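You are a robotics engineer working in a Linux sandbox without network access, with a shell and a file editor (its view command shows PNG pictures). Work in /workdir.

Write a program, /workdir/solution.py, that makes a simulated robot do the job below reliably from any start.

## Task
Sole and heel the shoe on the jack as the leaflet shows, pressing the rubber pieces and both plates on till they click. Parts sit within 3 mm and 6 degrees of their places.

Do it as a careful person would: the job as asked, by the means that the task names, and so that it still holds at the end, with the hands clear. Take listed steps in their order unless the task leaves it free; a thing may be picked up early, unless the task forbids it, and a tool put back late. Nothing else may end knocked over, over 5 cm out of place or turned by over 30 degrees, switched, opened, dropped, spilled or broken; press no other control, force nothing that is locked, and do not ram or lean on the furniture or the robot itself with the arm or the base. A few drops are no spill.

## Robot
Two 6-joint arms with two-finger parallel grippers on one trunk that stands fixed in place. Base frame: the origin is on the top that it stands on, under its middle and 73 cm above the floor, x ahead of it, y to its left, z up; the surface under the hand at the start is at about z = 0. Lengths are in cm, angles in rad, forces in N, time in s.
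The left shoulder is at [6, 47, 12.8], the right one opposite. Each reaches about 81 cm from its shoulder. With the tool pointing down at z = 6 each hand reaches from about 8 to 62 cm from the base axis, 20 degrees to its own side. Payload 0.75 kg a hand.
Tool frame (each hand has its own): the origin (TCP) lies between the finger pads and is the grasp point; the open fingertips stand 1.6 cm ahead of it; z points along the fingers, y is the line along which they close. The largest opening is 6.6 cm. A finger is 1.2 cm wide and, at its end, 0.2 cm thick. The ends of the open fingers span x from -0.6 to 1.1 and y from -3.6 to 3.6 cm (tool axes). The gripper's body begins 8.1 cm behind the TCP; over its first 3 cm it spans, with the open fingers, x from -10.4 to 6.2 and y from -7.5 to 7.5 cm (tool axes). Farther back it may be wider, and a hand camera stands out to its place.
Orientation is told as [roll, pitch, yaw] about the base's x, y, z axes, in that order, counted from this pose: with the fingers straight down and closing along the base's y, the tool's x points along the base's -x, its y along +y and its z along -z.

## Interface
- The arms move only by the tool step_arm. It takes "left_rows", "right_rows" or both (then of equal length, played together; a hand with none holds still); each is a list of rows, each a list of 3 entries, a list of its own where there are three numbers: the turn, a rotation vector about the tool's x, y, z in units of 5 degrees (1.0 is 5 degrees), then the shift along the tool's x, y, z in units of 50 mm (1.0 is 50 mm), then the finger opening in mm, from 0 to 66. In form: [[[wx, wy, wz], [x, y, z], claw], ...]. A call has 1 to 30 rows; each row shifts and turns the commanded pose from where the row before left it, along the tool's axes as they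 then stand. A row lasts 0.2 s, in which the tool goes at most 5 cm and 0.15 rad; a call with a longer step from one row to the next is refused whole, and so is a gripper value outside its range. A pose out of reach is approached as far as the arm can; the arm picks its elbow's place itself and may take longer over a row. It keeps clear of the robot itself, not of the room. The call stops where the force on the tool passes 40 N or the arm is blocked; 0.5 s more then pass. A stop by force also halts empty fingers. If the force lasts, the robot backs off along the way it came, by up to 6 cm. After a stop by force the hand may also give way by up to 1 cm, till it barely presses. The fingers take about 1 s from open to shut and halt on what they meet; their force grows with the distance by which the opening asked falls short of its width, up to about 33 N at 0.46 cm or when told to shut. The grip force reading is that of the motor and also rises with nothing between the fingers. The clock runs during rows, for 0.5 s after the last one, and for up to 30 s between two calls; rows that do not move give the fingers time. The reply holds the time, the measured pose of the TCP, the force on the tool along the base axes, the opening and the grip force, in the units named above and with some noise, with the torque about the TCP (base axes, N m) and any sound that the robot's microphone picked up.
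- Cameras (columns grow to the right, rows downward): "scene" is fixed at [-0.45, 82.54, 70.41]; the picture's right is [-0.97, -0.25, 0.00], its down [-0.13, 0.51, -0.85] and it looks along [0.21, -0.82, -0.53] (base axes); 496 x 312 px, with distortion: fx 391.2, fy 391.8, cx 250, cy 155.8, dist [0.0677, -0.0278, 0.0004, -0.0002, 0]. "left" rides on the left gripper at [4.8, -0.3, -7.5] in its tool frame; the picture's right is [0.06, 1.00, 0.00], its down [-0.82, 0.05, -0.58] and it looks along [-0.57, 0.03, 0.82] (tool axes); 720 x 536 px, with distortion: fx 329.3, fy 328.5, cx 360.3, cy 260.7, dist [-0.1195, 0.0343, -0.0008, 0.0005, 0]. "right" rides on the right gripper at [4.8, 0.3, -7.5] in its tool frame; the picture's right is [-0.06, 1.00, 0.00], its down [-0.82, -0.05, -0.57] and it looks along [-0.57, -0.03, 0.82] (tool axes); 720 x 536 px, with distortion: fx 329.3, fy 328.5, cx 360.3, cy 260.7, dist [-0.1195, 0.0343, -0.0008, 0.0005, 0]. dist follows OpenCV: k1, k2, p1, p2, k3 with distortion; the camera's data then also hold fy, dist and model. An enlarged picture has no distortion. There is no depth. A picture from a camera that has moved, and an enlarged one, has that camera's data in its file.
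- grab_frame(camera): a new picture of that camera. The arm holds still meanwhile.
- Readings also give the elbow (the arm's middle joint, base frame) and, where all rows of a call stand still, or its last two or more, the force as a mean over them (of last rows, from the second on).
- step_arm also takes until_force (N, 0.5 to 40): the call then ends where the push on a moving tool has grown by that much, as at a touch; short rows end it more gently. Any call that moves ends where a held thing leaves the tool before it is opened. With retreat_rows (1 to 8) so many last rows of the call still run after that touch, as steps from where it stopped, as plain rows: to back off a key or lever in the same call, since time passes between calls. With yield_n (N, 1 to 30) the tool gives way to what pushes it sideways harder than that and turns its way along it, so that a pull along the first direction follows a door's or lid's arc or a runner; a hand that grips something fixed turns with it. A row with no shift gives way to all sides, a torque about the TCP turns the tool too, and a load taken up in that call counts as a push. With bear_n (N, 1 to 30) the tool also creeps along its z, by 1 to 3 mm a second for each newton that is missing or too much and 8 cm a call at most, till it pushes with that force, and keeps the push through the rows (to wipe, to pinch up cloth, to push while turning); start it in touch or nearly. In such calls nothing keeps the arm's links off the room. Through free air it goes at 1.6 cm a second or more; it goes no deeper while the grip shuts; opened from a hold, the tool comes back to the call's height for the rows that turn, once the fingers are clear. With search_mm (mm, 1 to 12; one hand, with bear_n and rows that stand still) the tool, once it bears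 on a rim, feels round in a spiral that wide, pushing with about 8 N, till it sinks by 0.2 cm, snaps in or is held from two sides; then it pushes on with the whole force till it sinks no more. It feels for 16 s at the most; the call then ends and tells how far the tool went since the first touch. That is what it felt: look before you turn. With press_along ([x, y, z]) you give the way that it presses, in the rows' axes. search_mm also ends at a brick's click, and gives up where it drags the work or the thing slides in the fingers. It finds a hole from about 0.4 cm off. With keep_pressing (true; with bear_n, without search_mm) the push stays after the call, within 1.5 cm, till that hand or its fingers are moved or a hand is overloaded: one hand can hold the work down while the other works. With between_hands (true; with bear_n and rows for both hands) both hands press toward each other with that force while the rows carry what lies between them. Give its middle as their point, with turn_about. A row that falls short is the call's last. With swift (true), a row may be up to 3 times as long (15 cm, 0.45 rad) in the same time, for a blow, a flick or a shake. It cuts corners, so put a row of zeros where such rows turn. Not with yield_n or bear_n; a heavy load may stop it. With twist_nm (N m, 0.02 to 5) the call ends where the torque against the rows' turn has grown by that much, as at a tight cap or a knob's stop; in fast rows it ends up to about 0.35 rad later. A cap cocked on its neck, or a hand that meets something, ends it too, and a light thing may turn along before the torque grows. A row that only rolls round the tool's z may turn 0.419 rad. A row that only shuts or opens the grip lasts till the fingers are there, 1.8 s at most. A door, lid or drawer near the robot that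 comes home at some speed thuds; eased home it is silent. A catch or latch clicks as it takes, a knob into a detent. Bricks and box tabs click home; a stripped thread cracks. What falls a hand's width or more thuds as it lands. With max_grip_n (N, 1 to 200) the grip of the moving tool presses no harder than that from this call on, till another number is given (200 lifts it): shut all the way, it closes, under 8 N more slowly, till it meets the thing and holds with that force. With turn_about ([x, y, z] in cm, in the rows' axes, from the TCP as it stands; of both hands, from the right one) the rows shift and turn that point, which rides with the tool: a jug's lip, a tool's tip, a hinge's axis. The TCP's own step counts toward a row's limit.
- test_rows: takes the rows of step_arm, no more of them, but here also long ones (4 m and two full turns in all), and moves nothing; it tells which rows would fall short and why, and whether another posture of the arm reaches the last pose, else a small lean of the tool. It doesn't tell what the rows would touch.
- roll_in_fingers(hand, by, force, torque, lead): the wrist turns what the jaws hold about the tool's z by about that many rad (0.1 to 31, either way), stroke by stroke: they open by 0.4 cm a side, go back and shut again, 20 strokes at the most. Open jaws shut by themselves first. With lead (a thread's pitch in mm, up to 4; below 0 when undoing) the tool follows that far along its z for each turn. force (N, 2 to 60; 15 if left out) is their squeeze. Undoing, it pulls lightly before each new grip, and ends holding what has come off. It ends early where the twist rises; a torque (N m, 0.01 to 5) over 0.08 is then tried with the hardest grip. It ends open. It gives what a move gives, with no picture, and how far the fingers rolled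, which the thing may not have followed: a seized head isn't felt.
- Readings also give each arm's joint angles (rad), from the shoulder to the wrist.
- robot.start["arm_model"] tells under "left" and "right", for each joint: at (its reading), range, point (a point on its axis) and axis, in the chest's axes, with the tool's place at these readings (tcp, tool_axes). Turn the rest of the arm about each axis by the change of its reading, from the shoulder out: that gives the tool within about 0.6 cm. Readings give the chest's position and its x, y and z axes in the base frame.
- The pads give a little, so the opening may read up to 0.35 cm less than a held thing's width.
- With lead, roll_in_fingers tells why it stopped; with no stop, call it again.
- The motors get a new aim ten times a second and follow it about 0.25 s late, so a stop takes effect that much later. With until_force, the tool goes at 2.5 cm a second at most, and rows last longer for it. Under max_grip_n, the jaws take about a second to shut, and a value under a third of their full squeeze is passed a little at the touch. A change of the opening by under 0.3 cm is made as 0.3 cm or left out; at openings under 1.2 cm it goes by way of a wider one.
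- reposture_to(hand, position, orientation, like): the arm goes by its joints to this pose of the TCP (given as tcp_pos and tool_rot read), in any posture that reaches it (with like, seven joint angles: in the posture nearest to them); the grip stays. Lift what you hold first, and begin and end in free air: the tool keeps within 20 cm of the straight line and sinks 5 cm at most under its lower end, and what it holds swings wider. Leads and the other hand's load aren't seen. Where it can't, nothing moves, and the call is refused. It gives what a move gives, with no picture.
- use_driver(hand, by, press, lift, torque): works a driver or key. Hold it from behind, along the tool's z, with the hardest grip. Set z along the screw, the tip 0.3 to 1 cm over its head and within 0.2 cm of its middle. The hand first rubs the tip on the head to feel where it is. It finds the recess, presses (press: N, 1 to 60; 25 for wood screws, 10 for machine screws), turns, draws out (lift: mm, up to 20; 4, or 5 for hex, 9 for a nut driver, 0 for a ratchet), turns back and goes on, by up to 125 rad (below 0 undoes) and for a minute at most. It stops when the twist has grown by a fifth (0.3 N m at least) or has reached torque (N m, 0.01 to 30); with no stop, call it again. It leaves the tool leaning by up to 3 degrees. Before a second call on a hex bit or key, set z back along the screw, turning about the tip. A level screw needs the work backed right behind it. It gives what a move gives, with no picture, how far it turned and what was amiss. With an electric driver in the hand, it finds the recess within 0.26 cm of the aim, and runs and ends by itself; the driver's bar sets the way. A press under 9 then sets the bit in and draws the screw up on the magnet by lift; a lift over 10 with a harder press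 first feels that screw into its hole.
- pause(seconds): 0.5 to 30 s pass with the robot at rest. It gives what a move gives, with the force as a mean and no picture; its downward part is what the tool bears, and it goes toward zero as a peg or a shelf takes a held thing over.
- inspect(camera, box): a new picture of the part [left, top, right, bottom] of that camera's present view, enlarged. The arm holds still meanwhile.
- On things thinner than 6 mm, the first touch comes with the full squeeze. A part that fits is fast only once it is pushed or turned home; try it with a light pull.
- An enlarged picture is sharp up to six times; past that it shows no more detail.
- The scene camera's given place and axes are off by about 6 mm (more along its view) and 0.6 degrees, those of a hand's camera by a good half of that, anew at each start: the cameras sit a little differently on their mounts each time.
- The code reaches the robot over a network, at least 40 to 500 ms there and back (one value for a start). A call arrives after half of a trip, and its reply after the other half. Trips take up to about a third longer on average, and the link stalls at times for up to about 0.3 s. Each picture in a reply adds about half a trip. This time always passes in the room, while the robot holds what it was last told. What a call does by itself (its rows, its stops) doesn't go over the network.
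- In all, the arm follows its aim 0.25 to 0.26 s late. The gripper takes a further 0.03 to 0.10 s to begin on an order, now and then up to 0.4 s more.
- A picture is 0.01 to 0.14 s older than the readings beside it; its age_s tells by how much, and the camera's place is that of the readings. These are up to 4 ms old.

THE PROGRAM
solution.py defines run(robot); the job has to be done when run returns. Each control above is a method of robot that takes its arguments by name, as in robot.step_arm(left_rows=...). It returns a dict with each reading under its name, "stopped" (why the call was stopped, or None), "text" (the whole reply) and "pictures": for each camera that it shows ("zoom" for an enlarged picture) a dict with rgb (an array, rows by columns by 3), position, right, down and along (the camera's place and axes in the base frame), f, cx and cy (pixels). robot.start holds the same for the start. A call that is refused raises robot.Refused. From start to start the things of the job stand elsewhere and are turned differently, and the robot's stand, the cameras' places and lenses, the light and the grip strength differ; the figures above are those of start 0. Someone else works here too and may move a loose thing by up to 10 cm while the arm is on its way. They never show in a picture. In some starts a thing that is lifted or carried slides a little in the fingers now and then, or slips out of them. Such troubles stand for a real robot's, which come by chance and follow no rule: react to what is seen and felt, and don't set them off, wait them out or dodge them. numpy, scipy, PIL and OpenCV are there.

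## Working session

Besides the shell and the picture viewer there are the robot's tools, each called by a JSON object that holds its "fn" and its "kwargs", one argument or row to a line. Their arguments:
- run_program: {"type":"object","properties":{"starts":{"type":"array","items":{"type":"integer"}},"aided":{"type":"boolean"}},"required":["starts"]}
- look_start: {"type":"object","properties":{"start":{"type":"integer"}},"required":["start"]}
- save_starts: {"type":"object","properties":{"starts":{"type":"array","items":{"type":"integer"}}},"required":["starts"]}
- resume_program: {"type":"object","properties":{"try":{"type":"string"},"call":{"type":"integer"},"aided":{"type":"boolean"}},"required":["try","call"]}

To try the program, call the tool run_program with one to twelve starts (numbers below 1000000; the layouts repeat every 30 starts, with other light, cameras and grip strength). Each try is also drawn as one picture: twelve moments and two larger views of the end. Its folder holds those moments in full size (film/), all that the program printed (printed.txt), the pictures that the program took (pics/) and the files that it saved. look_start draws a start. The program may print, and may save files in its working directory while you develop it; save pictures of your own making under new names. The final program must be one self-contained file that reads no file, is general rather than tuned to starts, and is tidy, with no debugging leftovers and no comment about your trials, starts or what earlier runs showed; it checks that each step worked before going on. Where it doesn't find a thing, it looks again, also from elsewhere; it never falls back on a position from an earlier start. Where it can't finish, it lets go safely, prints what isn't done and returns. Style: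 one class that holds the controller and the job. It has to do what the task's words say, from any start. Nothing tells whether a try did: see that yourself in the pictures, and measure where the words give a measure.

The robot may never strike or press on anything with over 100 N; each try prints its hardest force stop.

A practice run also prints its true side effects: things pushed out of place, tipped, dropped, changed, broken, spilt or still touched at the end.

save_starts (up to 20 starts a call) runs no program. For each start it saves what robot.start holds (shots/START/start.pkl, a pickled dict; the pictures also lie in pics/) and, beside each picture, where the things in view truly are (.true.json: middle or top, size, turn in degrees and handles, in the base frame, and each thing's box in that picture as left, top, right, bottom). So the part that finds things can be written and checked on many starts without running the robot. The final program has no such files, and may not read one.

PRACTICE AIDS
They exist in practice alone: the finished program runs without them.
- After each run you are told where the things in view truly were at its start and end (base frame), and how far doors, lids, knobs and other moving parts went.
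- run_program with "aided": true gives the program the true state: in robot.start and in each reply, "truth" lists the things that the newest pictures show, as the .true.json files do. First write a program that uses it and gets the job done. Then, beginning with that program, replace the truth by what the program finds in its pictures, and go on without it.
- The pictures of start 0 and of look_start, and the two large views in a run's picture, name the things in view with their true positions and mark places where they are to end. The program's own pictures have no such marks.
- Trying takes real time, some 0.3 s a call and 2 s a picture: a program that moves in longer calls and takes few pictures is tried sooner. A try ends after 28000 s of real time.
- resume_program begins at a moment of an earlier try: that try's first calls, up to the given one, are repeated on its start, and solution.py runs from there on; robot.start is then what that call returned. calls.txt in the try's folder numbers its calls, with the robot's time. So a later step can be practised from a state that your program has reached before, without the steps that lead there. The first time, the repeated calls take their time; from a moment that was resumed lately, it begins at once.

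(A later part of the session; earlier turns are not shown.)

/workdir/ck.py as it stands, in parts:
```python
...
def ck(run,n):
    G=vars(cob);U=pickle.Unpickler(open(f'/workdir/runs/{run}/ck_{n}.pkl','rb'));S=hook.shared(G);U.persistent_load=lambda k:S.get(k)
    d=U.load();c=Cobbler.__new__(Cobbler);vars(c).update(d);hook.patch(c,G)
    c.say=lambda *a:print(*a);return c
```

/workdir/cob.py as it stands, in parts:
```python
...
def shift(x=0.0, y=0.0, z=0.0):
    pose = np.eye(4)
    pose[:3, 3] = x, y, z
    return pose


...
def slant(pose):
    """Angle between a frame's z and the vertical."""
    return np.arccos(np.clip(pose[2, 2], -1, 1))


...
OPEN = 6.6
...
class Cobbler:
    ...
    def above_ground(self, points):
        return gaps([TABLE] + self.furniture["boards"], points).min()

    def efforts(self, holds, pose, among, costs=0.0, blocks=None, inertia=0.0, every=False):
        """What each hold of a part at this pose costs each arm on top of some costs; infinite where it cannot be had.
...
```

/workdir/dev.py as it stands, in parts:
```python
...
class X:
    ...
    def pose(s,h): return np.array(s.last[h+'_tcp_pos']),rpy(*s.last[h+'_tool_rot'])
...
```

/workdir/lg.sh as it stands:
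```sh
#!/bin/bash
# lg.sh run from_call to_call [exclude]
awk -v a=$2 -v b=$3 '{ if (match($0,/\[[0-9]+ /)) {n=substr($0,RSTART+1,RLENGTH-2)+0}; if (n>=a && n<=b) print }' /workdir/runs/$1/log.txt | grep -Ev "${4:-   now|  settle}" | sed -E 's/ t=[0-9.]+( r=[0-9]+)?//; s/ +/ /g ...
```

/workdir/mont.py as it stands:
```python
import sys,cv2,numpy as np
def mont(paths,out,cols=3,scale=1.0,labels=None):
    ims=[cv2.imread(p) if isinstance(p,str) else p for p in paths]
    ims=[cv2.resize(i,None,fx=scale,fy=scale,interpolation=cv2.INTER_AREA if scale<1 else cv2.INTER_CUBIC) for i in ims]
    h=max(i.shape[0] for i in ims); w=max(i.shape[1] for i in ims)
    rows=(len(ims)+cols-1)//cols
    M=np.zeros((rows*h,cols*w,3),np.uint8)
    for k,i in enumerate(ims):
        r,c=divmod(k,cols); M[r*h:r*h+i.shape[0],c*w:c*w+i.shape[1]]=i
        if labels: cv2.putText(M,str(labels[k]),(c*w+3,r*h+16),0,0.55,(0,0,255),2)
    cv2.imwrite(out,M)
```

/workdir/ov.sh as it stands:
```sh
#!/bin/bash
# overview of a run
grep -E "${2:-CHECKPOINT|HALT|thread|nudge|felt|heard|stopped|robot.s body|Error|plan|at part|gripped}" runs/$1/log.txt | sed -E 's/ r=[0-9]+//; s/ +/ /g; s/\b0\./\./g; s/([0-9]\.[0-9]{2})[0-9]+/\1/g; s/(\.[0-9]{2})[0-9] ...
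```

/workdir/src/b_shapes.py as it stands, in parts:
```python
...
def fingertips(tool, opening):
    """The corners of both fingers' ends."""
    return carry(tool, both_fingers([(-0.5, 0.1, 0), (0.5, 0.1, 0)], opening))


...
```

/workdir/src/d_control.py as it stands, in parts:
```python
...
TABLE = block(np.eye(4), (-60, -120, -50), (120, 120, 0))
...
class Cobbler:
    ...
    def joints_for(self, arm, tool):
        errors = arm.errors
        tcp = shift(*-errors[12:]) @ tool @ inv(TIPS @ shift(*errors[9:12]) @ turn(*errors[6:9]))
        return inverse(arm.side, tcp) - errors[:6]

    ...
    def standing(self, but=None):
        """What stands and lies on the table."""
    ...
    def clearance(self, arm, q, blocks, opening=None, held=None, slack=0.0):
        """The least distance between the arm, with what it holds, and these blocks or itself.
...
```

```bash
cd /workdir && cat src/c_vision.py src/e_job.py
```

```text
# ---------------------------------------------------------------------------- seeing


def project(view, points):
    local = carry(inv(view.pose), points)
    return view.centre + view.f * local[:, :2] / np.maximum(local[:, 2:], 0.5)


def pixels_at(image, places):
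    places = np.clip(places, -1e4, 1e4).astype(np.float32).reshape(len(places), -1, 2)
    return cv2.remap(image, places, None, cv2.INTER_LINEAR, borderMode=cv2.BORDER_REPLICATE)


def in_sight(view, points):
    return pixels_at(view.hidden, project(view, points))[:, 0] == 0


def hide(view, polygon, margin):
    """Mark what lies behind a polygon of pixels, so that no edge is taken from there."""
    polygon = np.clip(polygon, -1e4, 1e4).astype(np.int32)
    cv2.fillPoly(view.hidden, [polygon], 255)
    cv2.polylines(view.hidden, [polygon], True, 255, 2 * int(margin))


def hide_part(view, part, pose):
    for z in (0.0, part.thick):
        hide(view, project(view, carry(pose, part.rim + [0, 0, z])), 5)


def rim_edges(part, eye, f):
    """The edges of a part's rim that a camera at eye can tell apart, as (points, directions, weights)."""
    sight = eye - part.rim
    distance = norm(sight, axis=1)
    over = (sight * part.up).sum(axis=1) > part.thick / 2
    apart = (sight * part.out).sum(axis=1) / distance * part.thick * f / distance
    behind = apart > (4 if part.shiny else 0.7)
    crease = ~behind | (apart > 4)
    shares = (1.0, 0.4) if part.shiny else (0.3, 1.0)
    for shown, top, weight in ((crease, over, np.where(behind, shares[0], 1.0)), (behind, ~over, shares[1])):
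        shown = shown & (part.weight > 0)
        yield (part.rim + np.outer(top, [0, 0, part.thick]))[shown], part.along[shown], (part.weight * weight)[shown]


def pin_edges(foot, top, eye):
    """The far half of a pin's blunt tip, and its two flanks under the taper."""
    away = unit((top - eye) * [1, 1, 0])
    across = np.cross(away, [0, 0, 1])
    angle = np.linspace(0, np.pi, 7)[:, None]
    yield (top + PIN_TIP * (np.cos(angle) * across + np.sin(angle) * away),
           np.cos(angle) * away - np.sin(angle) * across, np.ones(7))
    drops = np.outer(np.arange(0.25, (top - foot)[2] - 0.1, 0.15), [0, 0, 1])
    for sign in (-1, 1):
        yield top + sign * PIN_RADIUS * across - drops, unit(drops), np.ones(len(drops))


def edges(part, eye, f):
    """All edges of a model for a camera at eye (in its frame): points, directions and weights."""
    found = [(part.marks, part.marks_along, np.ones(len(part.marks)))]
    if part.rim is not None:
        found = [(part.marks + [0, 0, part.thick * (eye[2] > 0)], *found[0][1:]), *rim_edges(part, eye, f)]
    for foot, top in part.pins:
        found += pin_edges(foot, top, eye)
    for piece, pose in part.pieces:
        points, along, weight = edges(piece, carry(inv(pose), eye), f)
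        found.append((carry(pose, points), along @ pose[:3, :3].T, weight))
    return [np.concatenate(column) for column in zip(*found)]


def nearest_edges(view, points, along, reach):
    """For each model point, the image edge across it: normal, distance in pixels, strength."""
    place = project(view, points)
    way = unit(project(view, points + 0.01 * along) - place)
    normal = np.c_[way[:, 1], -way[:, 0]]
    steps = np.arange(-reach - 2, reach + 2.01, 0.5)
    lines = place[:, None] + steps[:, None] * normal[:, None]
    strips = [pixels_at(view.image, lines + k * way[:, None]) for k in (-1.5, 0.0, 1.5)]
    slope = 2 * norm(gaussian_filter1d(sum(strips) / 3, 1.2, axis=1, order=1), axis=2)
    drift = norm(gaussian_filter1d(strips[2] - strips[0], 1.2, axis=1), axis=2) / 3
    peak = (slope > np.roll(slope, 1, axis=1)) & (slope >= np.roll(slope, -1, axis=1))
    peak &= (slope > view.faint) & (slope > 1.5 * drift) & (np.abs(steps) <= reach)
    peak &= pixels_at(view.hidden, lines) == 0
    merit = peak * np.sqrt(slope) * np.exp(-0.5 * (steps / (0.6 * reach)) ** 2)
    best, each = merit.argmax(axis=1).clip(1, len(steps) - 2), np.arange(len(points))
    before, at, after = (slope[each, best + k] for k in (-1, 0, 1))
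    distance = steps[best] + 0.25 * (before - after) / np.minimum(before - 2 * at + after, -1e-6)
    found = merit.max(axis=1) > 0
    return normal, np.where(found, distance, 0.0), np.where(found, at, 0.0)


def fit(view, part, guess, spread, reach):
    """Pull a part's edges onto those of the picture.

    spread is how far off the guess may be (a twist), reach how far away in cm edges are sought.
    The result tells the pose, how well the picture fixes it, the share of the edges in sight
    and the share of those that the picture bears out.
    """
    pose, prior = guess, np.diag(1 / np.square(spread))
    scale = view.f / max(norm(guess[:3, 3] - view.pose[:3, 3]), 5.0)
    finest = max(2.0, 0.04 * scale)
    widest = np.clip(reach * scale, finest, 30.0)
    for width in np.r_[widest, np.geomspace(widest, finest, 7), finest]:
        points, along, weight = edges(part, carry(inv(pose), view.pose[:3, 3]), view.f)
        points, along = carry(pose, points), along @ pose[:3, :3].T
        visible = in_sight(view, points)
        normal, distance, strength = nearest_edges(view, points, along, width)
        local = carry(inv(view.pose), points)
        depth = np.maximum(local[:, 2:], 0.5)
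        pull = np.c_[normal, -(normal * local[:, :2] / depth).sum(axis=1)] * view.f / depth @ view.pose[:3, :3].T
        rows = np.c_[np.cross(points - pose[:3, 3], pull), pull]
        trust = visible * weight * np.minimum(strength / (3 * view.faint), 1) / (1 + (distance / (0.3 * width)) ** 2)
        trust /= (0.5 * width) ** 2
        information = rows.T @ (rows * trust[:, None])
        drawn = twist_between(pose, guess, pose[:3, 3])
        step = np.linalg.solve(information + prior, rows.T @ (trust * distance) + prior @ drawn)
        pose = twisted(pose, step, pose[:3, 3])
    borne = (strength > 0) * np.exp(-np.square(distance / (0.5 * finest)))
    seen = (weight * visible).sum()
    return Record(pose=pose, information=information, seen=seen / weight.sum(),
                  support=(weight * visible * borne).sum() / max(seen, 1.0))


def direction_maps(image, blur, faint):
    """Twelve maps of how strongly the picture has an edge whose normal points each way."""
    gx, gy = (cv2.Sobel(image, -1, *order) / 8 for order in ((1, 0), (0, 1)))
    cos2, sin2 = (gx * gx - gy * gy).sum(axis=2), 2 * (gx * gy).sum(axis=2)
    power = np.hypot(cos2, sin2) + 1e-9
    gain = np.minimum(np.sqrt(power) / faint, 1) / power
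    cos2, sin2 = (cv2.GaussianBlur(channel * gain, (0, 0), blur) for channel in (cos2, sin2))
    return [cos2 * float(np.cos(2 * a)) + sin2 * float(np.sin(2 * a)) for a in np.arange(12) * np.pi / 12]


def best_shifts(maps, places, kinds, weights, size):
    """Score of a template at each of size (columns, rows) shifts; places count from the maps' corner."""
    total = np.zeros(size[::-1], np.float32)
    for (x, y), kind, weight in zip(np.round(places).astype(int), kinds, weights):
        cv2.scaleAdd(maps[kind][y:y + size[1], x:x + size[0]], float(weight), total, total)
    return total


def tone(colours):
    """Redness, blueness and brightness, such that a colour cast or an exposure only shifts them."""
    red, green, blue = np.moveaxis(np.log(colours + 8), -1, 0)
    return np.stack([red - green, blue - green, green], axis=-1)


def likeness(view, part, colours):
    """How near some colours are to a part's, from 0 to 1; in a close view the hand may shade it."""
    if part.colour is None or view.table is None:
        return np.ones(colours.shape[:-1], np.float32)
    mean, spread = part.colour
    miss = tone(colours) - view.table - mean
    miss -= np.clip(miss[..., 2:] / SHADE[2], 0, view.shade) * SHADE
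    return (1 + np.square(miss / spread).sum(axis=-1) / 8) ** -2


def plan_maps(view, part, sheet, shape):
    """The picture laid out on a plane: its direction maps, and last its likeness to a part's colour."""
    local = (inv(view.pose) @ sheet)[:3, [0, 1, 3]]
    warp = np.array([[view.f, 0, view.centre[0]], [0, view.f, view.centre[1]], [0, 0, 1]]) @ local
    finer = view.f * norm(sheet[:3, 0]) / norm(local @ [shape[0] / 2, shape[1] / 2, 1])
    flags = cv2.INTER_LINEAR | cv2.WARP_INVERSE_MAP
    image = cv2.warpPerspective(cv2.GaussianBlur(view.image, (0, 0), 0.4 * finer), warp, shape, flags=flags)
    blind = cv2.warpPerspective(view.hidden, warp, shape, flags=flags, borderValue=255) > 0
    blind |= np.add.outer(local[2, 1] * np.arange(shape[1]), local[2, 0] * np.arange(shape[0])) + local[2, 2] < 1
    blind = cv2.dilate(blind.astype(np.uint8), np.ones((3, 3))) > 0
    maps = direction_maps(image, 1.0, 2.5 * view.faint) + [likeness(view, part, image)]
    return [np.where(blind, 0.2, layer).astype(np.float32) for layer in maps]


def sweep(view, part, planes, half, yaws, count, lie=np.eye(4)):
    """The likeliest poses of a part that lies on one of some planes, up to half = (x, y) from its origin."""
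    scale = min(30 / part.size, 6.0)
    border = int(part.size * scale) + 3
    size = np.round(2 * np.array(half) * scale).astype(int) + 1
    picks = np.searchsorted(np.cumsum(part.weight), (np.arange(48) + 0.5) / 48 * part.weight.sum())
    every = len(part.marks) // 16 + 1
    points = carry(lie, np.vstack([part.rim[picks], part.marks[::every]]) + [0, 0, part.thick])
    along = carry(lie, np.vstack([part.along[picks], part.marks_along[::every]]))
    inner = carry(lie, part.inner)
    weights = np.r_[np.full(len(points), 1 / len(points)), np.full(len(inner), 0.6 / len(inner))]
    found = []
    for plane in planes:
        sheet = plane @ shift(*-np.array(half) - border / scale, points[:, 2].mean()) @ np.diag([1 / scale] * 3 + [1])
        maps = plan_maps(view, part, sheet, tuple(int(n) for n in size + 2 * border))
        if maps[12].max() < 0.25:
            continue
        for yaw in yaws:
            kinds = np.round((np.arctan2(along[:, 1], along[:, 0]) + yaw) * 12 / np.pi + 6).astype(int) % 12
            places = carry(turn(z=yaw), np.vstack([points, inner]))[:, :2] * scale + border
            score = best_shifts(maps, places, np.r_[kinds, [12] * len(inner)], weights, size)
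            for _ in range(count):
                _, value, _, place = cv2.minMaxLoc(score)
                found.append((value, plane @ shift(*np.array(place) / scale - half) @ turn(z=yaw) @ lie))
                cv2.circle(score, place, int(1.5 * scale), -1.0, -1)
    kept = []
    for _, pose in sorted(found, key=lambda entry: -entry[0]):
        if all(departure(part, pose, other) > 0.45 * part.size for other in kept):
            kept.append(pose)
            if len(kept) == count:
                break
    return kept


def departure(part, pose, other):
    """How far any point of a part's rim lies from where it would at another pose that looks the same."""
    rim = part.rim[::8]
    return min(norm(carry(pose @ twin, rim) - carry(other, rim), axis=1).max() for twin in part.twins)


def judge(view, part, guess, spread, reach):
    """A fit with its merit: how well edges and colour speak for the part being there."""
    result = fit(view, part, guess, spread, reach)
    inner = carry(result.pose, part.inner)
    shown = in_sight(view, inner)
    colour = np.median(likeness(view, part, pixels_at(view.image, project(view, inner))[shown, 0])) if shown.any() else 0
    result.colour = colour
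    result.merit = result.support * colour**0.3 * min(1.0, 0.4 + 0.75 * result.seen) * (result.seen > 0.3)
    return result


def search(view, part, planes, half, count=4, lies=None):
    """Fits of a part, at any yaw, on some planes; the best comes first."""
    yaws = np.arange(0, 2 * np.pi, 0.09)
    guesses = [pose for lie in lies or part.lies for pose in sweep(view, part, planes, half, yaws, count, lie)]
    results = [judge(view, part, guess, [0.12] * 3 + [0.8] * 3, 0.3 + 0.06 * part.size) for guess in guesses]
    return sorted(results, key=lambda result: -result.merit)


def finger_model(opening):
    points = np.vstack([np.linspace(start, end, count + 2)[1:-1] for start, end, count in FINGER_EDGES])
    along = np.vstack([np.tile(unit(np.subtract(end, start)), (count, 1)) for start, end, count in FINGER_EDGES])
    return sketch(both_fingers(points, opening), both_fingers(along, 0))


def find_fingers(view, tool, opening):
    """Where the fingers are in a picture, as a fit of the tool frame."""
    model = finger_model(opening)
    points, along = model.marks, model.marks_along
    place = project(view, carry(tool, points))
    way = project(view, carry(tool, points + 0.01 * along)) - place
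    kinds = np.round(np.arctan2(way[:, 1], way[:, 0]) * 12 / np.pi + 6).astype(int) % 12
    span = int(0.14 * view.f)
    maps = [np.pad(layer, 400) for layer in direction_maps(view.image, 2.0, 6 * view.faint)]
    score = best_shifts(maps, place + 400 - span, kinds, np.ones(len(kinds)), np.array([2 * span + 1] * 2))
    aside = (np.array(cv2.minMaxLoc(score)[3]) - span) / view.f * 9.5
    guess = shift(*view.pose[:3, :2] @ aside) @ tool
    fits = [fit(view, model, shift(*ahead * view.pose[:3, 2]) @ guess, [0.008] * 3 + [0.4] * 3, 0.3)
            for ahead in (0.0, -0.5, 0.5)]
    return max(fits, key=lambda result: result.support)


def polish(view, part, best, spread):
    """Jolt a fit in turn along each of its freedoms, to free it from edges that are not the part's."""
    for _ in range(4):
        middle = best.pose[:3, 3]
        ray, axes = middle - view.pose[:3, 3], best.pose[:3, :3].T
        jolts = [np.r_[0, 0, 0, way] for way in (0.1 * part.size * axes[0], 0.2 * axes[1], 0.04 * ray)]
        jolts += [np.r_[0.15 * axis, 0, 0, 0] for axis in axes[:2]]
        tried = [judge(view, part, twisted(best.pose, sign * jolt, middle), spread, 0.15 + 0.04 * part.size)
                 for jolt in jolts for sign in (1, -1)]
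        before, best = best, max(tried + [best], key=lambda result: result.merit)
        if best.merit < before.merit + 0.02:
            break
    return best


def recognise(view, part, guess, half):
    """The best fit of a part near where it was last seen, also if it now leans or lies otherwise."""
    spread, place = [0.12] * 3 + [0.6] * 3, shift(*guess[:3, 3])
    guesses = [guess] + sweep(view, part, [guess], (half, half), np.arange(-0.2, 0.21, 0.08), 3)
    guesses += [pose @ turn(z=np.pi) for pose in guesses if part is PAD]
    results = [judge(view, part, pose, spread, 0.3 + 0.06 * part.size) for pose in guesses]
    leaning = [place @ turn(lean * np.cos(way), lean * np.sin(way)) for lean, step in ((0.3, 1.05), (0.65, 0.7))
               for way in np.arange(0, 6.2, step)]
    for planes in ([place, shift(z=-1.2) @ place], leaning, None):
        best = polish(view, part, max(results, key=lambda result: result.merit), spread)
        if best.merit > 0.66 or planes is None:
            return best
        results = [best] + search(view, part, planes, (half, half), 5)


def absorb(thing, view, result):
    """Take a fit as a thing's pose, bettered by what earlier views told unless it has moved since."""
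    pose, middle = result.pose, result.pose[:3, 3]
    ray = middle - view.pose[:3, 3]
    doubt = inv(result.information / 10 + np.diag([20.0] * 3 + [1.0] * 3)) + np.diag([0.012**2] * 3 + [0.0] * 3)
    doubt[3:, 3:] += np.outer(ray, ray) * (0.02 if thing.part.shiny else 0.012) ** 2
    if thing.view is not None:
        earlier = min((thing.pose @ twin for twin in thing.part.twins), key=lambda other: norm(other - pose))
        miss = twist_between(pose, earlier, middle)
        moved = min(norm(view.q - thing.view.q), 2.0) if view.arm is thing.view.arm else 2.0
        both = inv(doubt + thing.doubt + np.diag([(0.002 + 0.003 * moved) ** 2] * 3 + [(0.015 + 0.12 * moved) ** 2] * 3))
        if miss @ both @ miss < 30:
            pose, doubt = twisted(pose, doubt @ both @ miss, middle), doubt - doubt @ both @ doubt
    thing.pose, thing.doubt, thing.view = pose, doubt, view


def as_felt(view, pose, higher):
    """A pose put right by a height that was felt; a picture errs mostly along its line of sight."""
    ray = unit(pose[:3, 3] - view.pose[:3, 3])
    way = ray * ray[2] + [0, 0, 0.1]
    return shift(*way * higher / way[2]) @ pose

    # ------------------------------------------------------------------------ finding the things

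    def go_look(self, arm, target, distance, headings=None, aslant=0.0):
        """Bring a hand's camera to look at a point; false if it cannot get there."""
        self.park(self.other(arm))
        q = self.vantage(arm, np.array(target, float), distance, headings, aslant)
        if q is not None:
            self.grip(arm, OPEN)
            self.travel(arm, q)
        return q is not None

    def find_leaflet(self):
        stands = [shift(x, -22) @ turn(z=yaw) for x in np.arange(45, 69, 3) for yaw in np.arange(-2.0, -1.1, 0.14)]
        for y in (-26, -12, -38):
            if self.go_look(self.right, (46, y, 9), 42, (0.0,), 0.8):
                view = self.photo(self.right)
                guesses = sweep(view, LEAFLET, [stand @ LEAFLET_FACE for stand in stands], (26, 0.5), (0.0,), 5)
                best = max((fit(view, LEAFLET, guess, [0.01, 0.01, 0.1, 2.5, 2.5, 0.3], 1.5) for guess in guesses),
                           key=lambda result: result.support * min(result.seen, 0.6))
                self.say("leaflet", best.support, best.seen, (best.pose @ inv(LEAFLET_FACE))[:3, 3], np.degrees(turn_of(best.pose @ inv(LEAFLET_FACE))))
                if best.support > 0.55 and best.seen > 0.3:
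                    self.furniture["leaflet"] = [block(best.pose, (-21.5, -14.5, -10), (21.5, 14.5, 0.5))]
                    self.screens.append(carry(best.pose, LEAFLET.rim))
                    return

    def table_view(self, arm, around=None):
        """A picture in which the shoe, its jack and the leaflet are blanked out."""
        view = self.photo(arm, around)
        top = carry(self.shoe @ SHOE.seat, SHOE.rim[::4])
        for screen in self.screens + [np.vstack([top, top * [1, 1, 0] + [0, 0, 1.5]])]:
            if carry(inv(view.pose), screen)[:, 2].min() > 1:
                hide(view, cv2.convexHull(project(view, screen).astype(np.float32))[:, 0], 3)
        return view

    def survey(self, spots):
        """Look down at some places of the table, and keep what may be parts as hints."""
        views = []
        for spot in spots:
            for arm in self.arms if spot[1] > 0 else self.arms[::-1]:
                if self.go_look(arm, (*spot, 1.0), 34, (0.0, np.pi)):
                    views.append((spot, self.table_view(arm)))
                    break
        grid = np.array([(x, y, 0.0) for x in range(8, 50, 2) for y in range(-56, 58, 2)])
        for arm in self.arms:
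            tones = [tone(pixels_at(view.image, project(view, grid))[in_sight(view, grid), 0])
                     for _, view in views if view.arm is arm]
            if arm.table is None and tones:
                arm.table = np.median(np.vstack(tones), axis=0)
        kinds = {thing.part.name: thing.part for thing in self.things if not thing.done}
        for spot, view in views:
            view.table = view.arm.table
            for part in kinds.values():
                self.hints += [Record(part=part, pose=result.pose, merit=result.merit)
                               for result in search(view, part, [shift(*spot, 1.2)], (22, 33))
                               if result.merit > 0.35 and result.pose[0, 3] > 2]
        self.assign()
        return views

    def assign(self):
        """Give each thing that is missing the best hint that no other thing accounts for."""
        def accounts_for(thing, hint):
            inner = carry(hint.pose, hint.part.inner)
            if thing.part.name == hint.part.name and hint.part is not OUTSOLE:
                return norm(thing.pose[:2, 3] - hint.pose[:2, 3]) < 2.5 or under(thing.part, thing.pose, inner).mean() > 0.3
            return under(thing.part, thing.pose, inner, 0.3).mean() > 0.7 and (hint.merit < 0.7 or hint.part.colour is thing.part.colour)

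        for hint in sorted(self.hints, key=lambda hint: -hint.merit - 0.3 * (hint.part is OUTSOLE)):
            known = [thing for thing in self.things if thing.pose is not None]
            wanted = [thing for thing in self.things if thing.pose is None and thing.part.name == hint.part.name]
            if wanted and not any(accounts_for(thing, hint) for thing in known):
                wanted[0].pose, wanted[0].view = hint.pose, None
                self.say("assign", hint.part.name, "%.2f" % hint.merit, hint.pose[:3, 3], "%.0f" % np.degrees(slant(hint.pose)))

    def find_boards(self):
        """Survey the table; the boards that the parts lie on, with their posts, are things to keep clear of."""
        views = self.survey(SPOTS[:6])
        results = [result for spot, view in views for result in search(view, BOARD, [shift(*spot)], (22, 22))]
        boards = []
        for result in sorted(results, key=lambda result: -result.merit):
            if result.merit > 0.45 and all(norm(result.pose[:3, 3] - board[:3, 3]) > 17.5 for board in boards):
                boards.append(shift(z=-result.pose[2, 3]) @ upright(result.pose))
                self.say("board", result.merit, result.pose[:3, 3])
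        self.furniture["boards"] = [block(board, (-14, -9, 0), (14, 9, BOARD.thick)) for board in boards[:2]]
        for board in boards[:2]:
            ways = [board, board @ turn(z=np.pi)]
            fits = [[fit(view, POSTS, way, [0.01, 0.01, 0.03, 0.3, 0.3, 0.2], 0.5) for _, view in views] for way in ways]
            merits = [sum(one.support * one.seen for one in way) / (0.3 + sum(one.seen for one in way)) for way in fits]
            self.say("posts", merits)
            if max(merits) > 0.3:
                self.furniture["posts"] += [block(ways[np.argmax(merits)], (a, b, 0), (c, d, top))
                                            for a, b, c, d, top in SOLE_POSTS]
```

```bash
cd /workdir && ./ov.sh 035_start48 "HALT|plan|nudge|gripped|CHECKP|felt|at part|heard" 140 | head -90; cat hook.py | head -70; cat ck.py sv.py
```

```text
[41 t=92] CHECKPOINT 41 steel shank
[41 t=92] plan steel shank left cost .75 tilt 7 [-.15 -. -.02] w 1.40 
[52 t=129] at part ground .20 [-.00 .00 .00 -.04 -.00 .08] [-6.6 1.2 17.]
[54 t=131] gripped 1.29 1.4 [.00 .00 .00 -.05 .27 .] [-1.6 -2.5 5.8]
[94 t=185] CHECKPOINT 94 cork filler
[94 t=185] plan cork filler left cost 2.22 tilt 34 [. .38 .38] w 5.79 
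[98 t=199] plan leather outsole left cost 1.43 tilt 14 [-3.92 .26 -1.15] w 5.60 ('via', array([45. , 40. , 1.00]), False)
[106 t=220] at part ground .73 [-.00 . -. -.04 .01 .58] [13.7 -12.4 -.6]
[107 t=222] gripped 5.54 5.60 [. . . -.00 -.02 -.01] [11.3 -10.5 .3]
[115 t=235] HALT there is no hold on the cork filler
[119 t=269] HALT there is no hold on the cork filler
[123 t=302] HALT there is no hold on the cork filler
[127 t=336] HALT there is no hold on the cork filler
[131 t=370] HALT there is no hold on the cork filler
 return self.nudge(thing)
 File "solution.py", line 1630, in nudge
 self.say("HALT", why)
[131 t=370] CHECKPOINT 131 fail
[133 t=402] CHECKPOINT 133 leather outsole
[133 t=402] plan leather outsole left cost .13 tilt 0 [-3.63 .28 -1.18] w 5.60 
[141 t=418] at part ground .20 [.00 .00 .00 -.04 .16 .07] [.6 -2.1 18.2]
[143 t=421] gripped 5.54 5.60 [-.00 -.01 .01 .35 .05 .04] [.2 -4. 16.2]
[162 t=451] CHECKPOINT 162 brown heel lift
[162 t=451] plan brown heel lift right cost .47 tilt 28 [.12 . .33] w 6.16 
[176 t=477] at part ground 1.10 [-.00 .00 -.00 -.06 -.21 .52] [1.6 -1.3 6.4]
[177 t=478] gripped 6.05 6.16 [-.00 .00 -.00 .01 -.04 .01] [-.1 -.7 6.7]
[191 t=499] CHECKPOINT 191 tan heel lift
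[191 t=499] plan tan heel lift right cost .44 tilt 28 [.12 . .33] w 6.16 
[203 t=518] at part ground 1.13 [-.00 . . -.17 -.20 .44] [-7.2 -4. 1.5]
[204 t=520] gripped 6.05 6.16 [.00 .00 .00 -.1 -.06 -.01] [-4.6 -2.5 1.9]
[223 t=546] CHECKPOINT 223 brown heel lift
[223 t=546] plan brown heel lift right cost .47 tilt 28 [.12 . .33] w 6.16 
[235 t=567] at part ground 1.06 [-.00 -.00 -.00 .10 -.34 .42] [2.8 -1.8 5.1]
[236 t=568] gripped 6.05 6.16 [.00 -.00 .00 .02 -.01 .01] [-.6 -3. 6.4]
[278 t=620] CHECKPOINT 278 tan heel lift
[278 t=620] plan tan heel lift right cost .48 tilt 28 [.12 . .33] w 6.16 
[295 t=647] at part ground 1.13 [.00 .00 -.00 -.09 -.20 .49] [2.2 -.7 5.7]
[296 t=649] gripped 6.05 6.16 [. .00 .00 -.02 -.00 .01] [3.8 -1.9 10.2]
[319 t=678] HALT the tan heel lift does not sit
[323 t=683] plan tan heel lift left cost .16 tilt 7 [.64 . .16] w 6.16 
[338 t=711] at part ground 15.35 [.00 -.00 -.00 .13 .07 .55] [11.6 -13.5 2.9]
[339 t=712] gripped 6.02 6.16 [-. .00 -. -.00 -.02 -.00] [8.4 -9.6 1.4]
 [354 t=729.4] step_arm ['heard: thud']
[357 t=732] HALT the tan heel lift is not in its seat
[363 t=746] plan tan heel lift left cost .50 tilt 14 [.75 . .21] w 6.16 
[374 t=771] at part ground .21 [.00 .00 -.00 -.03 .07 .10] [-2.5 2.2 9.7]
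[376 t=774] gripped 6.02 6.16 [. . -. -.04 -.03 -.00] [-5.9 5.2 4.3]
[404 t=818] CHECKPOINT 404 rubber heel piece
[407 t=826] nudge right [. . 1.2 . . .] cost .37 opening 4.3 [-. . -1.]
[413 t=843] nudged [.00 -.02 1.19 .25 .50 -.01] [1. 1.7 8.1]
[414 t=844] plan rubber heel piece right cost .44 tilt 28 [.12 . .38] w 6.16 
[424 t=861] at part ground 1.15 [-.00 -.00 -.00 .10 -.07 .35] [7.7 -2. -1.1]
[425 t=862] gripped 5.57 6.16 [.00 .00 .00 .02 -.01 .01] [.7 -.8 -.5]
 [483 t=947.0] step_arm ['heard: snap']
[485 t=950] CHECKPOINT 485 brass heel plate
[485 t=950] plan brass heel plate right cost 1.70 tilt 0 [. -. .1] w 2.63 ('via', array([13. , -16. , .4]), False)
[494 t=974] at part ground 1.13 [.00 .00 -.00 -.10 .00 .47] [1.9 .9 5.3]
[495 t=975] gripped 2.55 2.62 [-. -. -. .03 -.00 .04] [.6 -.3 7.7]
[502 t=992] plan brass heel plate right cost 1.62 tilt 14 [-. -.26 .21] w 2.63 ('via', array([41. , . , .4]), False)
[506 t=1004] plan brass heel plate left cost .54 tilt 14 [. .26 .21] w 2.63 
[516 t=1025] at part ground -.17 [.00 -.00 -.00 -.02 .17 -.24] [. 4.1 8.4]
[518 t=1027] gripped .0 2.62 [-. . . -.01 .02 -.03] [-2.2 19.1 -.3]
[518 t=1027] HALT the fingers missed the brass heel plate
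[522 t=1033] plan brass heel plate left cost .49 tilt 14 [. .26 .21] w 2.63 
[530 t=1043] at part ground -.21 [.01 .00 .00 .04 .10 -.28] [-3.7 21.6 6.3]
[532 t=1045] gripped .0 2.62 [.00 -.00 -. .08 .03 -.05] [-2.8 14. 2.]
[532 t=1045] HALT the fingers missed the brass heel plate
[536 t=1051] plan brass heel plate left cost .81 tilt 14 [. .26 .21] w 2.63 
[544 t=1063] at part ground -.06 [.00 .00 -.00 -.00 .02 -.11] [-3.2 22.5 4.]
[546 t=1065] gripped 2.55 2.62 [-.00 .00 -. -.08 .00 -.01] [-1. 12.4 1.9]
 [582 t=1114.4] step_arm ['heard: snap']
[584 t=1117] CHECKPOINT 584 rubber grip pad
[587 t=1122] HALT the rubber grip pad is not where it was
[591 t=1128] plan rubber grip pad left cost .43 tilt 28 [.23 -. .33] w 5.38 
[599 t=1142] at part ground 1.14 [.00 -.00 -. .07 .19 .14] [2.1 -.8 5.3]
[600 t=1144] gripped 4.68 5.38 [. . .00 .06 -.01 .09] [-.6 -1.6 3.5]
[609 t=1155] HALT the shoe was not seen
[617 t=1170] plan rubber grip pad left cost .51 tilt 28 [.23 . .33] w 5.38 
[633 t=1196] at part ground 1.03 [.00 .00 .00 -.09 .13 .11] [2.3 -.9 6.1]
[634 t=1198] gripped 4.51 5.38 [-.00 .00 -.00 .05 -.08 .09] [.3 2.1 5.9]
[731 t=1341] HALT the rubber grip pad did not go onto its pins
[739 t=1355] plan rubber grip pad left cost .61 tilt 21 [-.90 . .27] w 5.38 
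[748 t=1370] at part ground 1.14 [.00 .00 -.00 -.07 -.01 -.17] [2.4 -1.7 4.2]
[749 t=1371] gripped 4.82 5.38 [-.00 -.00 .00 .05 -.08 .18] [1.3 -.9 3.9]
 [805 t=1465.7] step_arm ['heard: snap']
[807 t=1468] CHECKPOINT 807 steel toe plate
[810 t=1472] HALT the steel toe plate is not where it was
[818 t=1488] nudge right [. . .45 . . .] cost .14 opening 2.0 [-. . -1.]
[827 t=1509] nudged [.00 -.01 .44 .44 .01 -.02] [5.3 1.5 15.9]
[831 t=1519] nudge right [. . .45 . . .] cost .14 opening 2.0 [. . -1.]
"""dev only: logging wrapper around the solution's class"""
import pickle,time,numpy as np,cv2,os,json,traceback,sys
np.set_printoptions(precision=3,suppress=True,linewidth=200)
def log(*a):
    with open('log.txt','a') as f: print(*a,file=f)
def pack(view):
    d=dict(vars(view));a=d.pop('arm');d['armname']=a.name;d['gap']=a.gap;d['mount']=a.mount;d['table']=a.table;d['held']=None if a.held is None else (a.held.part.name,a.held.pose)
    d['image']=None;d['hidden']=None
    return d
class Spy:
    def __init__(s,robot): s._r=robot;s.calls=0;s.time=0;s.pic=None;s.truth=robot.start.get('truth');s.start=robot.start;s.Refused=robot.Refused;s.npic=0
    def __getattr__(s,n):
        f=getattr(s._r,n)
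        def g(**k):
            s.calls+=1
            o=f(**k)
            s.time=o.get('time',s.time)
            if o.get('pictures'): s.pic=list(o['pictures'].values())[0];s.npic+=1
            if o.get('truth'): s.truth=o['truth']
            extra=[l for l in o['text'].split('\n') if not l.startswith(('time','left_','right_','chest')) and 'joints allow' not in l]
            if extra and n not in('inspect','grab_frame'): log(f'   [{s.calls} t={s.time}]',n,extra)
            return o
        return g
def shared(G):
    return {**{f'p{k}':p for k,p in enumerate(G['LEAFLET_ORDER'])},'shoe':G['SHOE'],'board':G['BOARD']}
def patch(s,G):
    for t in s.things:
        t.holds=G['holds_of'](t.part,t.part.grips,t.part.bite)
        for k,v in dict(last=None,support=0.).items(): vars(t).setdefault(k,v)
    for a in s.arms: vars(a).setdefault('caution',.3)
    vars(s).setdefault('uncovered',False);vars(s).setdefault('clicked',False)
    if 'layers' not in vars(s):
        s.layers=[G['Record'](part=p,pose=m) for p,m in [(G['SHOE'],G['SHOE'].seat)]+s.placed if not p.sunk]
        s.sightings=[x for x in s.sightings if x.load==0]
        for x in s.sightings: x.side=x.arm.side
        s.say=lambda *a:None;s.calibrate();del s.say
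        for t in s.things:
            if t.done: t.pose=s.shoe@t.part.seat
    if 'posts' not in s.furniture:
        B=s.furniture['boards'];s.furniture['boards']=[b for b in B if b[1][0]>10];s.furniture['posts']=[b for b in B if b[1][0]<10]
def wrap(cls,G):
    class Dev(cls):
        def __init__(s,robot):
            s.views=[];s.t0=time.time();spy=Spy(robot)
            if 'left' in robot.start.get('pictures',{}) and robot.start['time']<.1: super().__init__(spy);s.resumed=False;return
            import glob
            tag=os.getcwd().split('_start')[1].split('_')[0];src=[l.split() for l in open('/workdir/resume.txt') if l.split()[0].split('_start')[1].split('_')[0]==tag][-1];s.extra=' '.join(src[2:])
            U=pickle.Unpickler(open(f'/workdir/runs/{src[0]}/ck_{src[1]}.pkl','rb'));S=shared(G)
            U.persistent_load=lambda k:S.get(k)
            d=U.load();spy.calls=d.pop('calls');vars(s).update(d);s.robot=spy;s.resumed=True
            patch(s,G)
            s.note(robot.start)
        def checkpoint(s,tag=''):
            s.note(s.robot.pause(seconds=.5)) if tag=='pause' else None
            d={k:v for k,v in vars(s).items() if k not in('robot','views','t0','assembly','resumed','extra')};d['calls']=s.robot.calls
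            ids={id(v):k for k,v in shared(G).items()};ids.update({id(t.holds):'x' for t in s.things});keep={id(a.lens['rgb']) for a in s.arms}
            P=pickle.Pickler(open(f'ck_{s.robot.calls}.pkl','wb'))
            P.persistent_id=lambda o:ids.get(id(o)) or ('x' if isinstance(o,np.ndarray) and o.size>100000 and id(o) not in keep else None)
            P.dump(d);s.say('CHECKPOINT',s.robot.calls,tag)
        halts=0;most=4
        def say(s,*a):
            log(f'[{s.robot.calls} t={s.robot.time:.0f} r={time.time()-s.t0:.0f}]',*a)
            s.halts=0 if a[0]=='CHECKPOINT' else s.halts+(a[0]=='HALT')
            if s.halts>s.most: raise RuntimeError('dev: too many halts')
        def photo(s,*a,**k):
            v=super().photo(*a,**k);v.n=len(s.views);v.rgb=s.robot.pic['rgb'];v.truth=s.robot.truth;v.call=s.robot.calls
            d=pack(v);d['shoe']=s.shoe;d['placed']=[([id(q) for q in G['LEAFLET_ORDER']].index(id(l.part)),l.pose) for l in s.layers[1:]];d['things']=[t.pose for t in s.things];s.views.append(d);return v
        def fit_on(s,thing):
            s.checkpoint(thing.part.name);return super().fit_on(thing)
        def save(s):
"""load a checkpoint offline"""
import pickle,numpy as np,cob,hook
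from cob import *
def ck(run,n):
    G=vars(cob);U=pickle.Unpickler(open(f'/workdir/runs/{run}/ck_{n}.pkl','rb'));S=hook.shared(G);U.persistent_load=lambda k:S.get(k)
    d=U.load();c=Cobbler.__new__(Cobbler);vars(c).update(d);hook.patch(c,G)
    c.say=lambda *a:print(*a);return c
"""sv.py run n n n ... : montage of views with the believed poses"""
from ld import *
from mont import mont
import sys
def show(v,dots=True):
    im=bgr(v)
    if dots:
        A=sketch(pieces=[(SHOE,SHOE.seat)] if not v.placed else [(LEAFLET_ORDER[k],m) for k,m in v.placed[:1]+v.placed[1:][-1:]]);draw(im,v,A,v.shoe,(0,255,0))
        if v.held: draw(im,v,P[v.held[0]],v.tool@v.held[1],(0,0,255))
        for p,m in zip(LEAFLET_ORDER,v.things):
            if m is not None and m[2,3]<10 and carry(inv(v.pose),m[:3,3])[2]>2: draw(im,v,p,m,(255,0,0))
        for u in project(v,carry(v.tool,finger_model(v.gap).marks)): cv2.circle(im,tuple(int(x) for x in u),1,(0,255,255),-1)
    return im
if __name__=='__main__':
    V,st=load(sys.argv[1]);N=sys.argv[2:]
    mont([show(V[int(n.rstrip('r'))],not n.endswith('r')) for n in N],'v/a.png',2 if len(N)<5 else 3,1 if len(N)<5 else .85,N)
```

```bash
cd /workdir && ./ov.sh 035_start48 "HALT|plan|nudge|gripped|CHECKP|felt|at part|heard|examine" 140 | awk -F'[][ ]' '$2+0>=807 || $3+0>=807' | head -50; ./lg.sh 035_start48 94 119 "   now|  settle|route" | cut -c1-150; ls runs/035_start48 runs/035_start30 | grep ck_ | tr '\n' ' '
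```

```text
[807 t=1468] CHECKPOINT 807 steel toe plate
[810 t=1472] examine 174 steel toe plate merit .19 sup .21 seen 1.00 [16.56 -44.68 2.33] slant 17.1
[810 t=1472] HALT the steel toe plate is not where it was
[818 t=1488] examine 176 steel toe plate merit .89 sup .90 seen 1.00 [31.32 -48.39 1.59] slant 3.0
[818 t=1488] nudge right [. . .45 . . .] cost .14 opening 2.0 [-. . -1.]
[820 t=1497] examine 177 steel toe plate merit .70 sup .85 seen 1.00 [31.27 -48.27 1.71] slant 3.0
[827 t=1509] nudged [.00 -.01 .44 .44 .01 -.02] [5.3 1.5 15.9]
[831 t=1519] examine 178 steel toe plate merit .67 sup .81 seen 1.00 [31.28 -48.38 1.80] slant 3.4
[831 t=1519] nudge right [. . .45 . . .] cost .14 opening 2.0 [. . -1.]
[833 t=1531] examine 179 steel toe plate merit .81 sup .82 seen 1.00 [31.35 -48.47 1.70] slant 1.2
[839 t=1542] nudged [-.00 -.00 .44 .16 -.17 -.00] [-1.6 -1.3 12.7]
[843 t=1552] examine 180 steel toe plate merit .86 sup .87 seen 1.00 [31.38 -48.50 1.56] slant 2.8
[843 t=1552] nudge right [. . -.45 . . .] cost .14 opening 2.0 [. -. -1.]
[845 t=1561] examine 181 steel toe plate merit .82 sup .82 seen 1.00 [31.36 -48.47 1.71] slant .6
[850 t=1571] nudged [-.00 -.01 -.44 .06 .00 .04] [-1.4 -1.5 13.3]
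[854 t=1581] examine 182 steel toe plate merit .83 sup .84 seen 1.00 [31.31 -48.55 1.57] slant 3.7
[854 t=1581] nudge right [. . .45 . . .] cost .14 opening 2.0 [-. . -1.]
[856 t=1596] examine 183 steel toe plate merit .66 sup .82 seen 1.00 [31.25 -48.44 1.73] slant 3.0
[863 t=1608] nudged [.00 -.00 .43 .41 .12 -.03] [5.2 1.5 13.5]
[867 t=1618] examine 184 steel toe plate merit .68 sup .84 seen 1.00 [31.33 -48.38 1.68] slant 4.8
[867 t=1618] nudge right [. . .45 . . .] cost .14 opening 2.0 [. -. -1.]
[869 t=1632] examine 185 steel toe plate merit .87 sup .87 seen 1.00 [31.44 -48.44 1.7] slant 1.1
[875 t=1643] nudged [-.00 -.01 .44 .33 -.03 .02] [-.3 1.6 8.2]
[879 t=1653] examine 186 steel toe plate merit .84 sup .85 seen 1.00 [31.41 -48.55 1.53] slant 3.1
[879 t=1653] nudge right [. . -.45 . . .] cost .14 opening 2.0 [. -. -1.]
[881 t=1684] examine 187 steel toe plate merit .81 sup .84 seen 1.00 [31.34 -48.52 1.79] slant 2.3
[887 t=1696] nudged [.00 -.01 -.44 .20 -.23 .04] [-.2 -1.6 13.9]
[891 t=1705] examine 188 steel toe plate merit .85 sup .87 seen 1.00 [31.28 -48.74 1.67] slant .8
[891 t=1705] nudge right [. . -.45 . . .] cost .14 opening 2.0 [. . -1.]
[893 t=1713] examine 189 steel toe plate merit .81 sup .82 seen 1.00 [31.30 -48.75 1.71] slant .8
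[898 t=1724] nudged [-. -.01 -.45 .39 -.13 .05] [-6.8 -1.4 3.2]
[902 t=1733] examine 190 steel toe plate merit .84 sup .85 seen 1.00 [31.64 -48.67 1.68] slant 1.0
[902 t=1733] nudge right [. . -.45 . . .] cost .14 opening 2.0 [. . -1.]
[904 t=1743] examine 191 steel toe plate merit .82 sup .83 seen 1.00 [31.62 -48.69 1.73] slant .8
[908 t=1752] nudged [-. -.01 -.43 .39 -.19 -.00] [-8.1 -.5 6.7]
[912 t=1761] examine 192 steel toe plate merit .87 sup .88 seen 1.00 [32.12 -48.84 1.51] slant 3.3
[912 t=1761] nudge right [. . .45 . . .] cost .14 opening 2.0 [. . -1.]
[914 t=1793] examine 193 steel toe plate merit .78 sup .79 seen 1.00 [32.14 -48.78 1.71] slant 1.1
[918 t=1802] nudged [.00 -.00 .43 .17 .03 .05] [3.4 .9 15.]
[922 t=1812] examine 194 steel toe plate merit .86 sup .87 seen 1.00 [32.19 -48.83 1.58] slant 2.9
[922 t=1812] nudge right [. . .45 . . .] cost .14 opening 2.0 [. . -1.]
[924 t=1819] examine 195 steel toe plate merit .82 sup .83 seen 1.00 [32.16 -48.77 1.73] slant .8
[929 t=1829] nudged [.00 -.00 .44 .2 -.03 .05] [4.4 .5 16.5]
[933 t=1839] examine 196 steel toe plate merit .87 sup .87 seen 1.00 [32.19 -48.84 1.63] slant .7
[933 t=1839] nudge right [. . -.45 . . .] cost .14 opening 2.0 [. . -1.]
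[935 t=1847] examine 197 steel toe plate merit .79 sup .81 seen 1.00 [32.19 -48.82 1.75] slant 2.4
[940 t=1856] nudged [-.00 -.01 -.43 .36 -.20 .03] [5.4 -2.4 18.]
[944 t=1868] examine 198 steel toe plate merit .87 sup .88 seen 1.00 [32.29 -49.11 1.53] slant 2.8
[944 t=1868] nudge right [. . -.45 . . .] cost .14 opening 2.0 [. . -1.]
[946 t=1899] examine 199 steel toe plate merit .83 sup .84 seen 1.00 [32.30 -49.07 1.72] slant .7
[94] seat 22 steel shank sup .82 merit .66 colour .69
[94] shoe 22 sup .90 seen .27 [ .001 -. -.006 -.039 -.061 -.034]
[94] lies [-.029 .005 -.004 .052 -.162 .641] astray .79
[94] CHECKPOINT 94 cork filler
[94] plan cork filler left cost 2.22 tilt 34 [. .386 .382] w 5.79 
[96] examine 23 cork filler merit .48 sup .51 seen .98 [37.11 28.336 -.696] slant 1.2
[98] examine 24 cork filler merit .42 sup .44 seen 1.00 [36.864 28.226 -.617] slant 38.0
[98] plan leather outsole left cost 1.43 tilt 14 [-3.922 .268 -1.154] w 5.60 ('via', array([45. , 40. , 1.004]), False)
[100] examine 25 leather outsole merit .71 sup 1.00 seen .46 [42.641 16.746 1.996] slant 2.1
[102] examine 26 leather outsole merit .62 sup .98 seen .47 [42.647 16.785 2.023] slant 2.2
[104] examine 27 leather outsole merit .68 sup .99 seen .47 [42.632 16.753 2.016] slant 2.1
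[106] lower [-.005 . -. -.091 .049 .038] [ 13.7 -12.4 -.6]
[106] at part ground .73 [-.005 . -. -.045 .011 .585] [ 13.7 -12.4 -.6]
[107] gripped 5.54 5.604 [ . . . -.005 -.02 -.013] [ 11.3 -10.5 .3]
[110] lower [-.001 -.003 -.002 .03 .076 -.079] [ 1.6 -.3 4. ]
[115] examine 28 cork filler merit .63 sup .65 seen 1.00 [36.479 27.207 -.865] slant 3.9
[115] HALT there is no hold on the cork filler
[119] examine 29 cork filler merit .59 sup .61 seen 1.00 [36.638 27.363 -.887] slant 1.9
[119] HALT there is no hold on the cork filler
ck_123.pkl ck_202.pkl ck_242.pkl ck_284.pkl ck_318.pkl ck_348.pkl ck_44.pkl ck_460.pkl ck_584.pkl ck_588.pkl ck_651.pkl ck_71.pkl ck_737.pkl ck_739.pkl ck_75.pkl ck_131.pkl ck_133.pkl ck_162.pkl ck_191.pkl ck_223.pkl ck_278.pkl ck_404.pkl ck_41.pkl ck_485.pkl ck_584.pkl ck_807.pkl ck_94.pkl ck_989.pkl ck_991.pkl 
```

```bash
cd /workdir && cat > t.py <<'E'
from ck import *
import time
def why(c,thing):
    part,holds=thing.part,thing.holds
    blocks=[TABLE]+c.standing(thing)
    among=holds.up@thing.pose[2,:3]>.55
    a=c.efforts(holds,thing.pose,among,holds.cost)
    print(part.name,thing.pose[:3,3],'slant',np.degrees(slant(thing.pose)),'holds',among.sum(),'reachable',np.isfinite(a).sum(axis=1))
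    tools=thing.pose@holds.tool
    rooms=[]
    for side,k in np.argwhere(np.isfinite(a)):
        arm=c.arms[side];op=min(holds.width[k]+1,OPEN)
        sunk=max(-c.above_ground(fingertips(tools[k],op)),0)
        way=[thing.pose@holds.gate[k]@shift(z=-4),shift(z=.45+sunk)@tools[k]]
        r=[c.clearance(arm,c.joints_for(arm,t),blocks,op,slack=.8) for t in way]
        rooms.append((min(r),r,side,k,sunk))
    for r in sorted(rooms,key=lambda r:-r[0])[:4]: print(np.round(r[1],2),r[2:],tools[r[3]][:3,2])
    return rooms
c=ck('035_start30',71);why(c,c.things[0]);print(c.furniture['leaflet'],[a.caution for a in c.arms])
c=ck('035_start48',131);why(c,c.things[1]);print([(t.part.name,t.pose[:3,3]) for t in c.things if t.pose is not None and t.pose[1,3]>0]);print([(inv(f)[:3,3],h) for f,h in c.furniture['posts']+c.furniture['boards']])
E
python t.py
```

```text
steel shank [39.85   5.397  0.08 ] slant 14.92975815853436 holds 150 reachable [143  38]
[ 0.2  -0.13] (np.int64(1), np.int64(381), 0) [ 0.106  0.21  -0.972]
[ 0.2  -0.13] (np.int64(0), np.int64(381), 0) [ 0.106  0.21  -0.972]
[-0.17 -0.1 ] (np.int64(0), np.int64(365), 0) [-0.155 -0.035 -0.987]
[ 0.1  -0.29] (np.int64(1), np.int64(498), np.float64(0.17627125114255193)) [ 0.352  0.428 -0.832]
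[(array([[  1. ,   0. ,   0. , -60.5],
       [  0. ,   1. ,   0. ,  24. ],
       [  0. ,   0. ,   1. , -13.5],
       [  0. ,   0. ,   0. ,   1. ]]), array([14.5, 36. , 13.5]))] [0.1, 0.1]
cork filler [36.592 27.344 -0.82 ] slant 3.221387935405856 holds 120 reachable [120   0]
[2.05 0.45] (np.int64(0), np.int64(75), np.float64(0.7729424323759524)) [ 0.008  0.707 -0.707]
[2.88 0.45] (np.int64(0), np.int64(78), np.float64(0.7654431311566015)) [ 0.012  0.413 -0.911]
[2.4  0.45] (np.int64(0), np.int64(87), np.float64(0.7709738809724165)) [ 0.014 -0.609 -0.793]
[2.09 0.45] (np.int64(0), np.int64(61), np.float64(0.7685515521186979)) [ 0.013 -0.699 -0.715]
[('steel shank', array([27.39 ,  0.749, 13.811])), ('cork filler', array([36.592, 27.344, -0.82 ])), ('leather outsole', array([44.952, 40.036,  1.75 ])), ('rubber grip pad', array([28.585,  9.567,  1.331]))]
[(array([26.113, 23.46 ,  1.8  ]), array([2.2, 2.2, 1.8])), (array([26.016, 37.71 ,  0.9  ]), array([1.55, 1.55, 0.9 ])), (array([36.544, 33.631,  1.8  ]), array([0.5, 1.2, 1.8])), (array([36.491, 41.431,  0.9  ]), array([0.5, 1.2, 0.9])), (array([36.586, 27.532,  0.9  ]), array([1.6, 1.3, 0.9])), (array([36.648, 18.332,  0.9  ]), array([1.4, 1.3, 0.9])), (array([30.575, 28.991,  0.4  ]), array([14. ,  9. ,  0.4])), (array([ 30.132, -35.859,   0.4  ]), array([14. ,  9. ,  0.4]))]
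```

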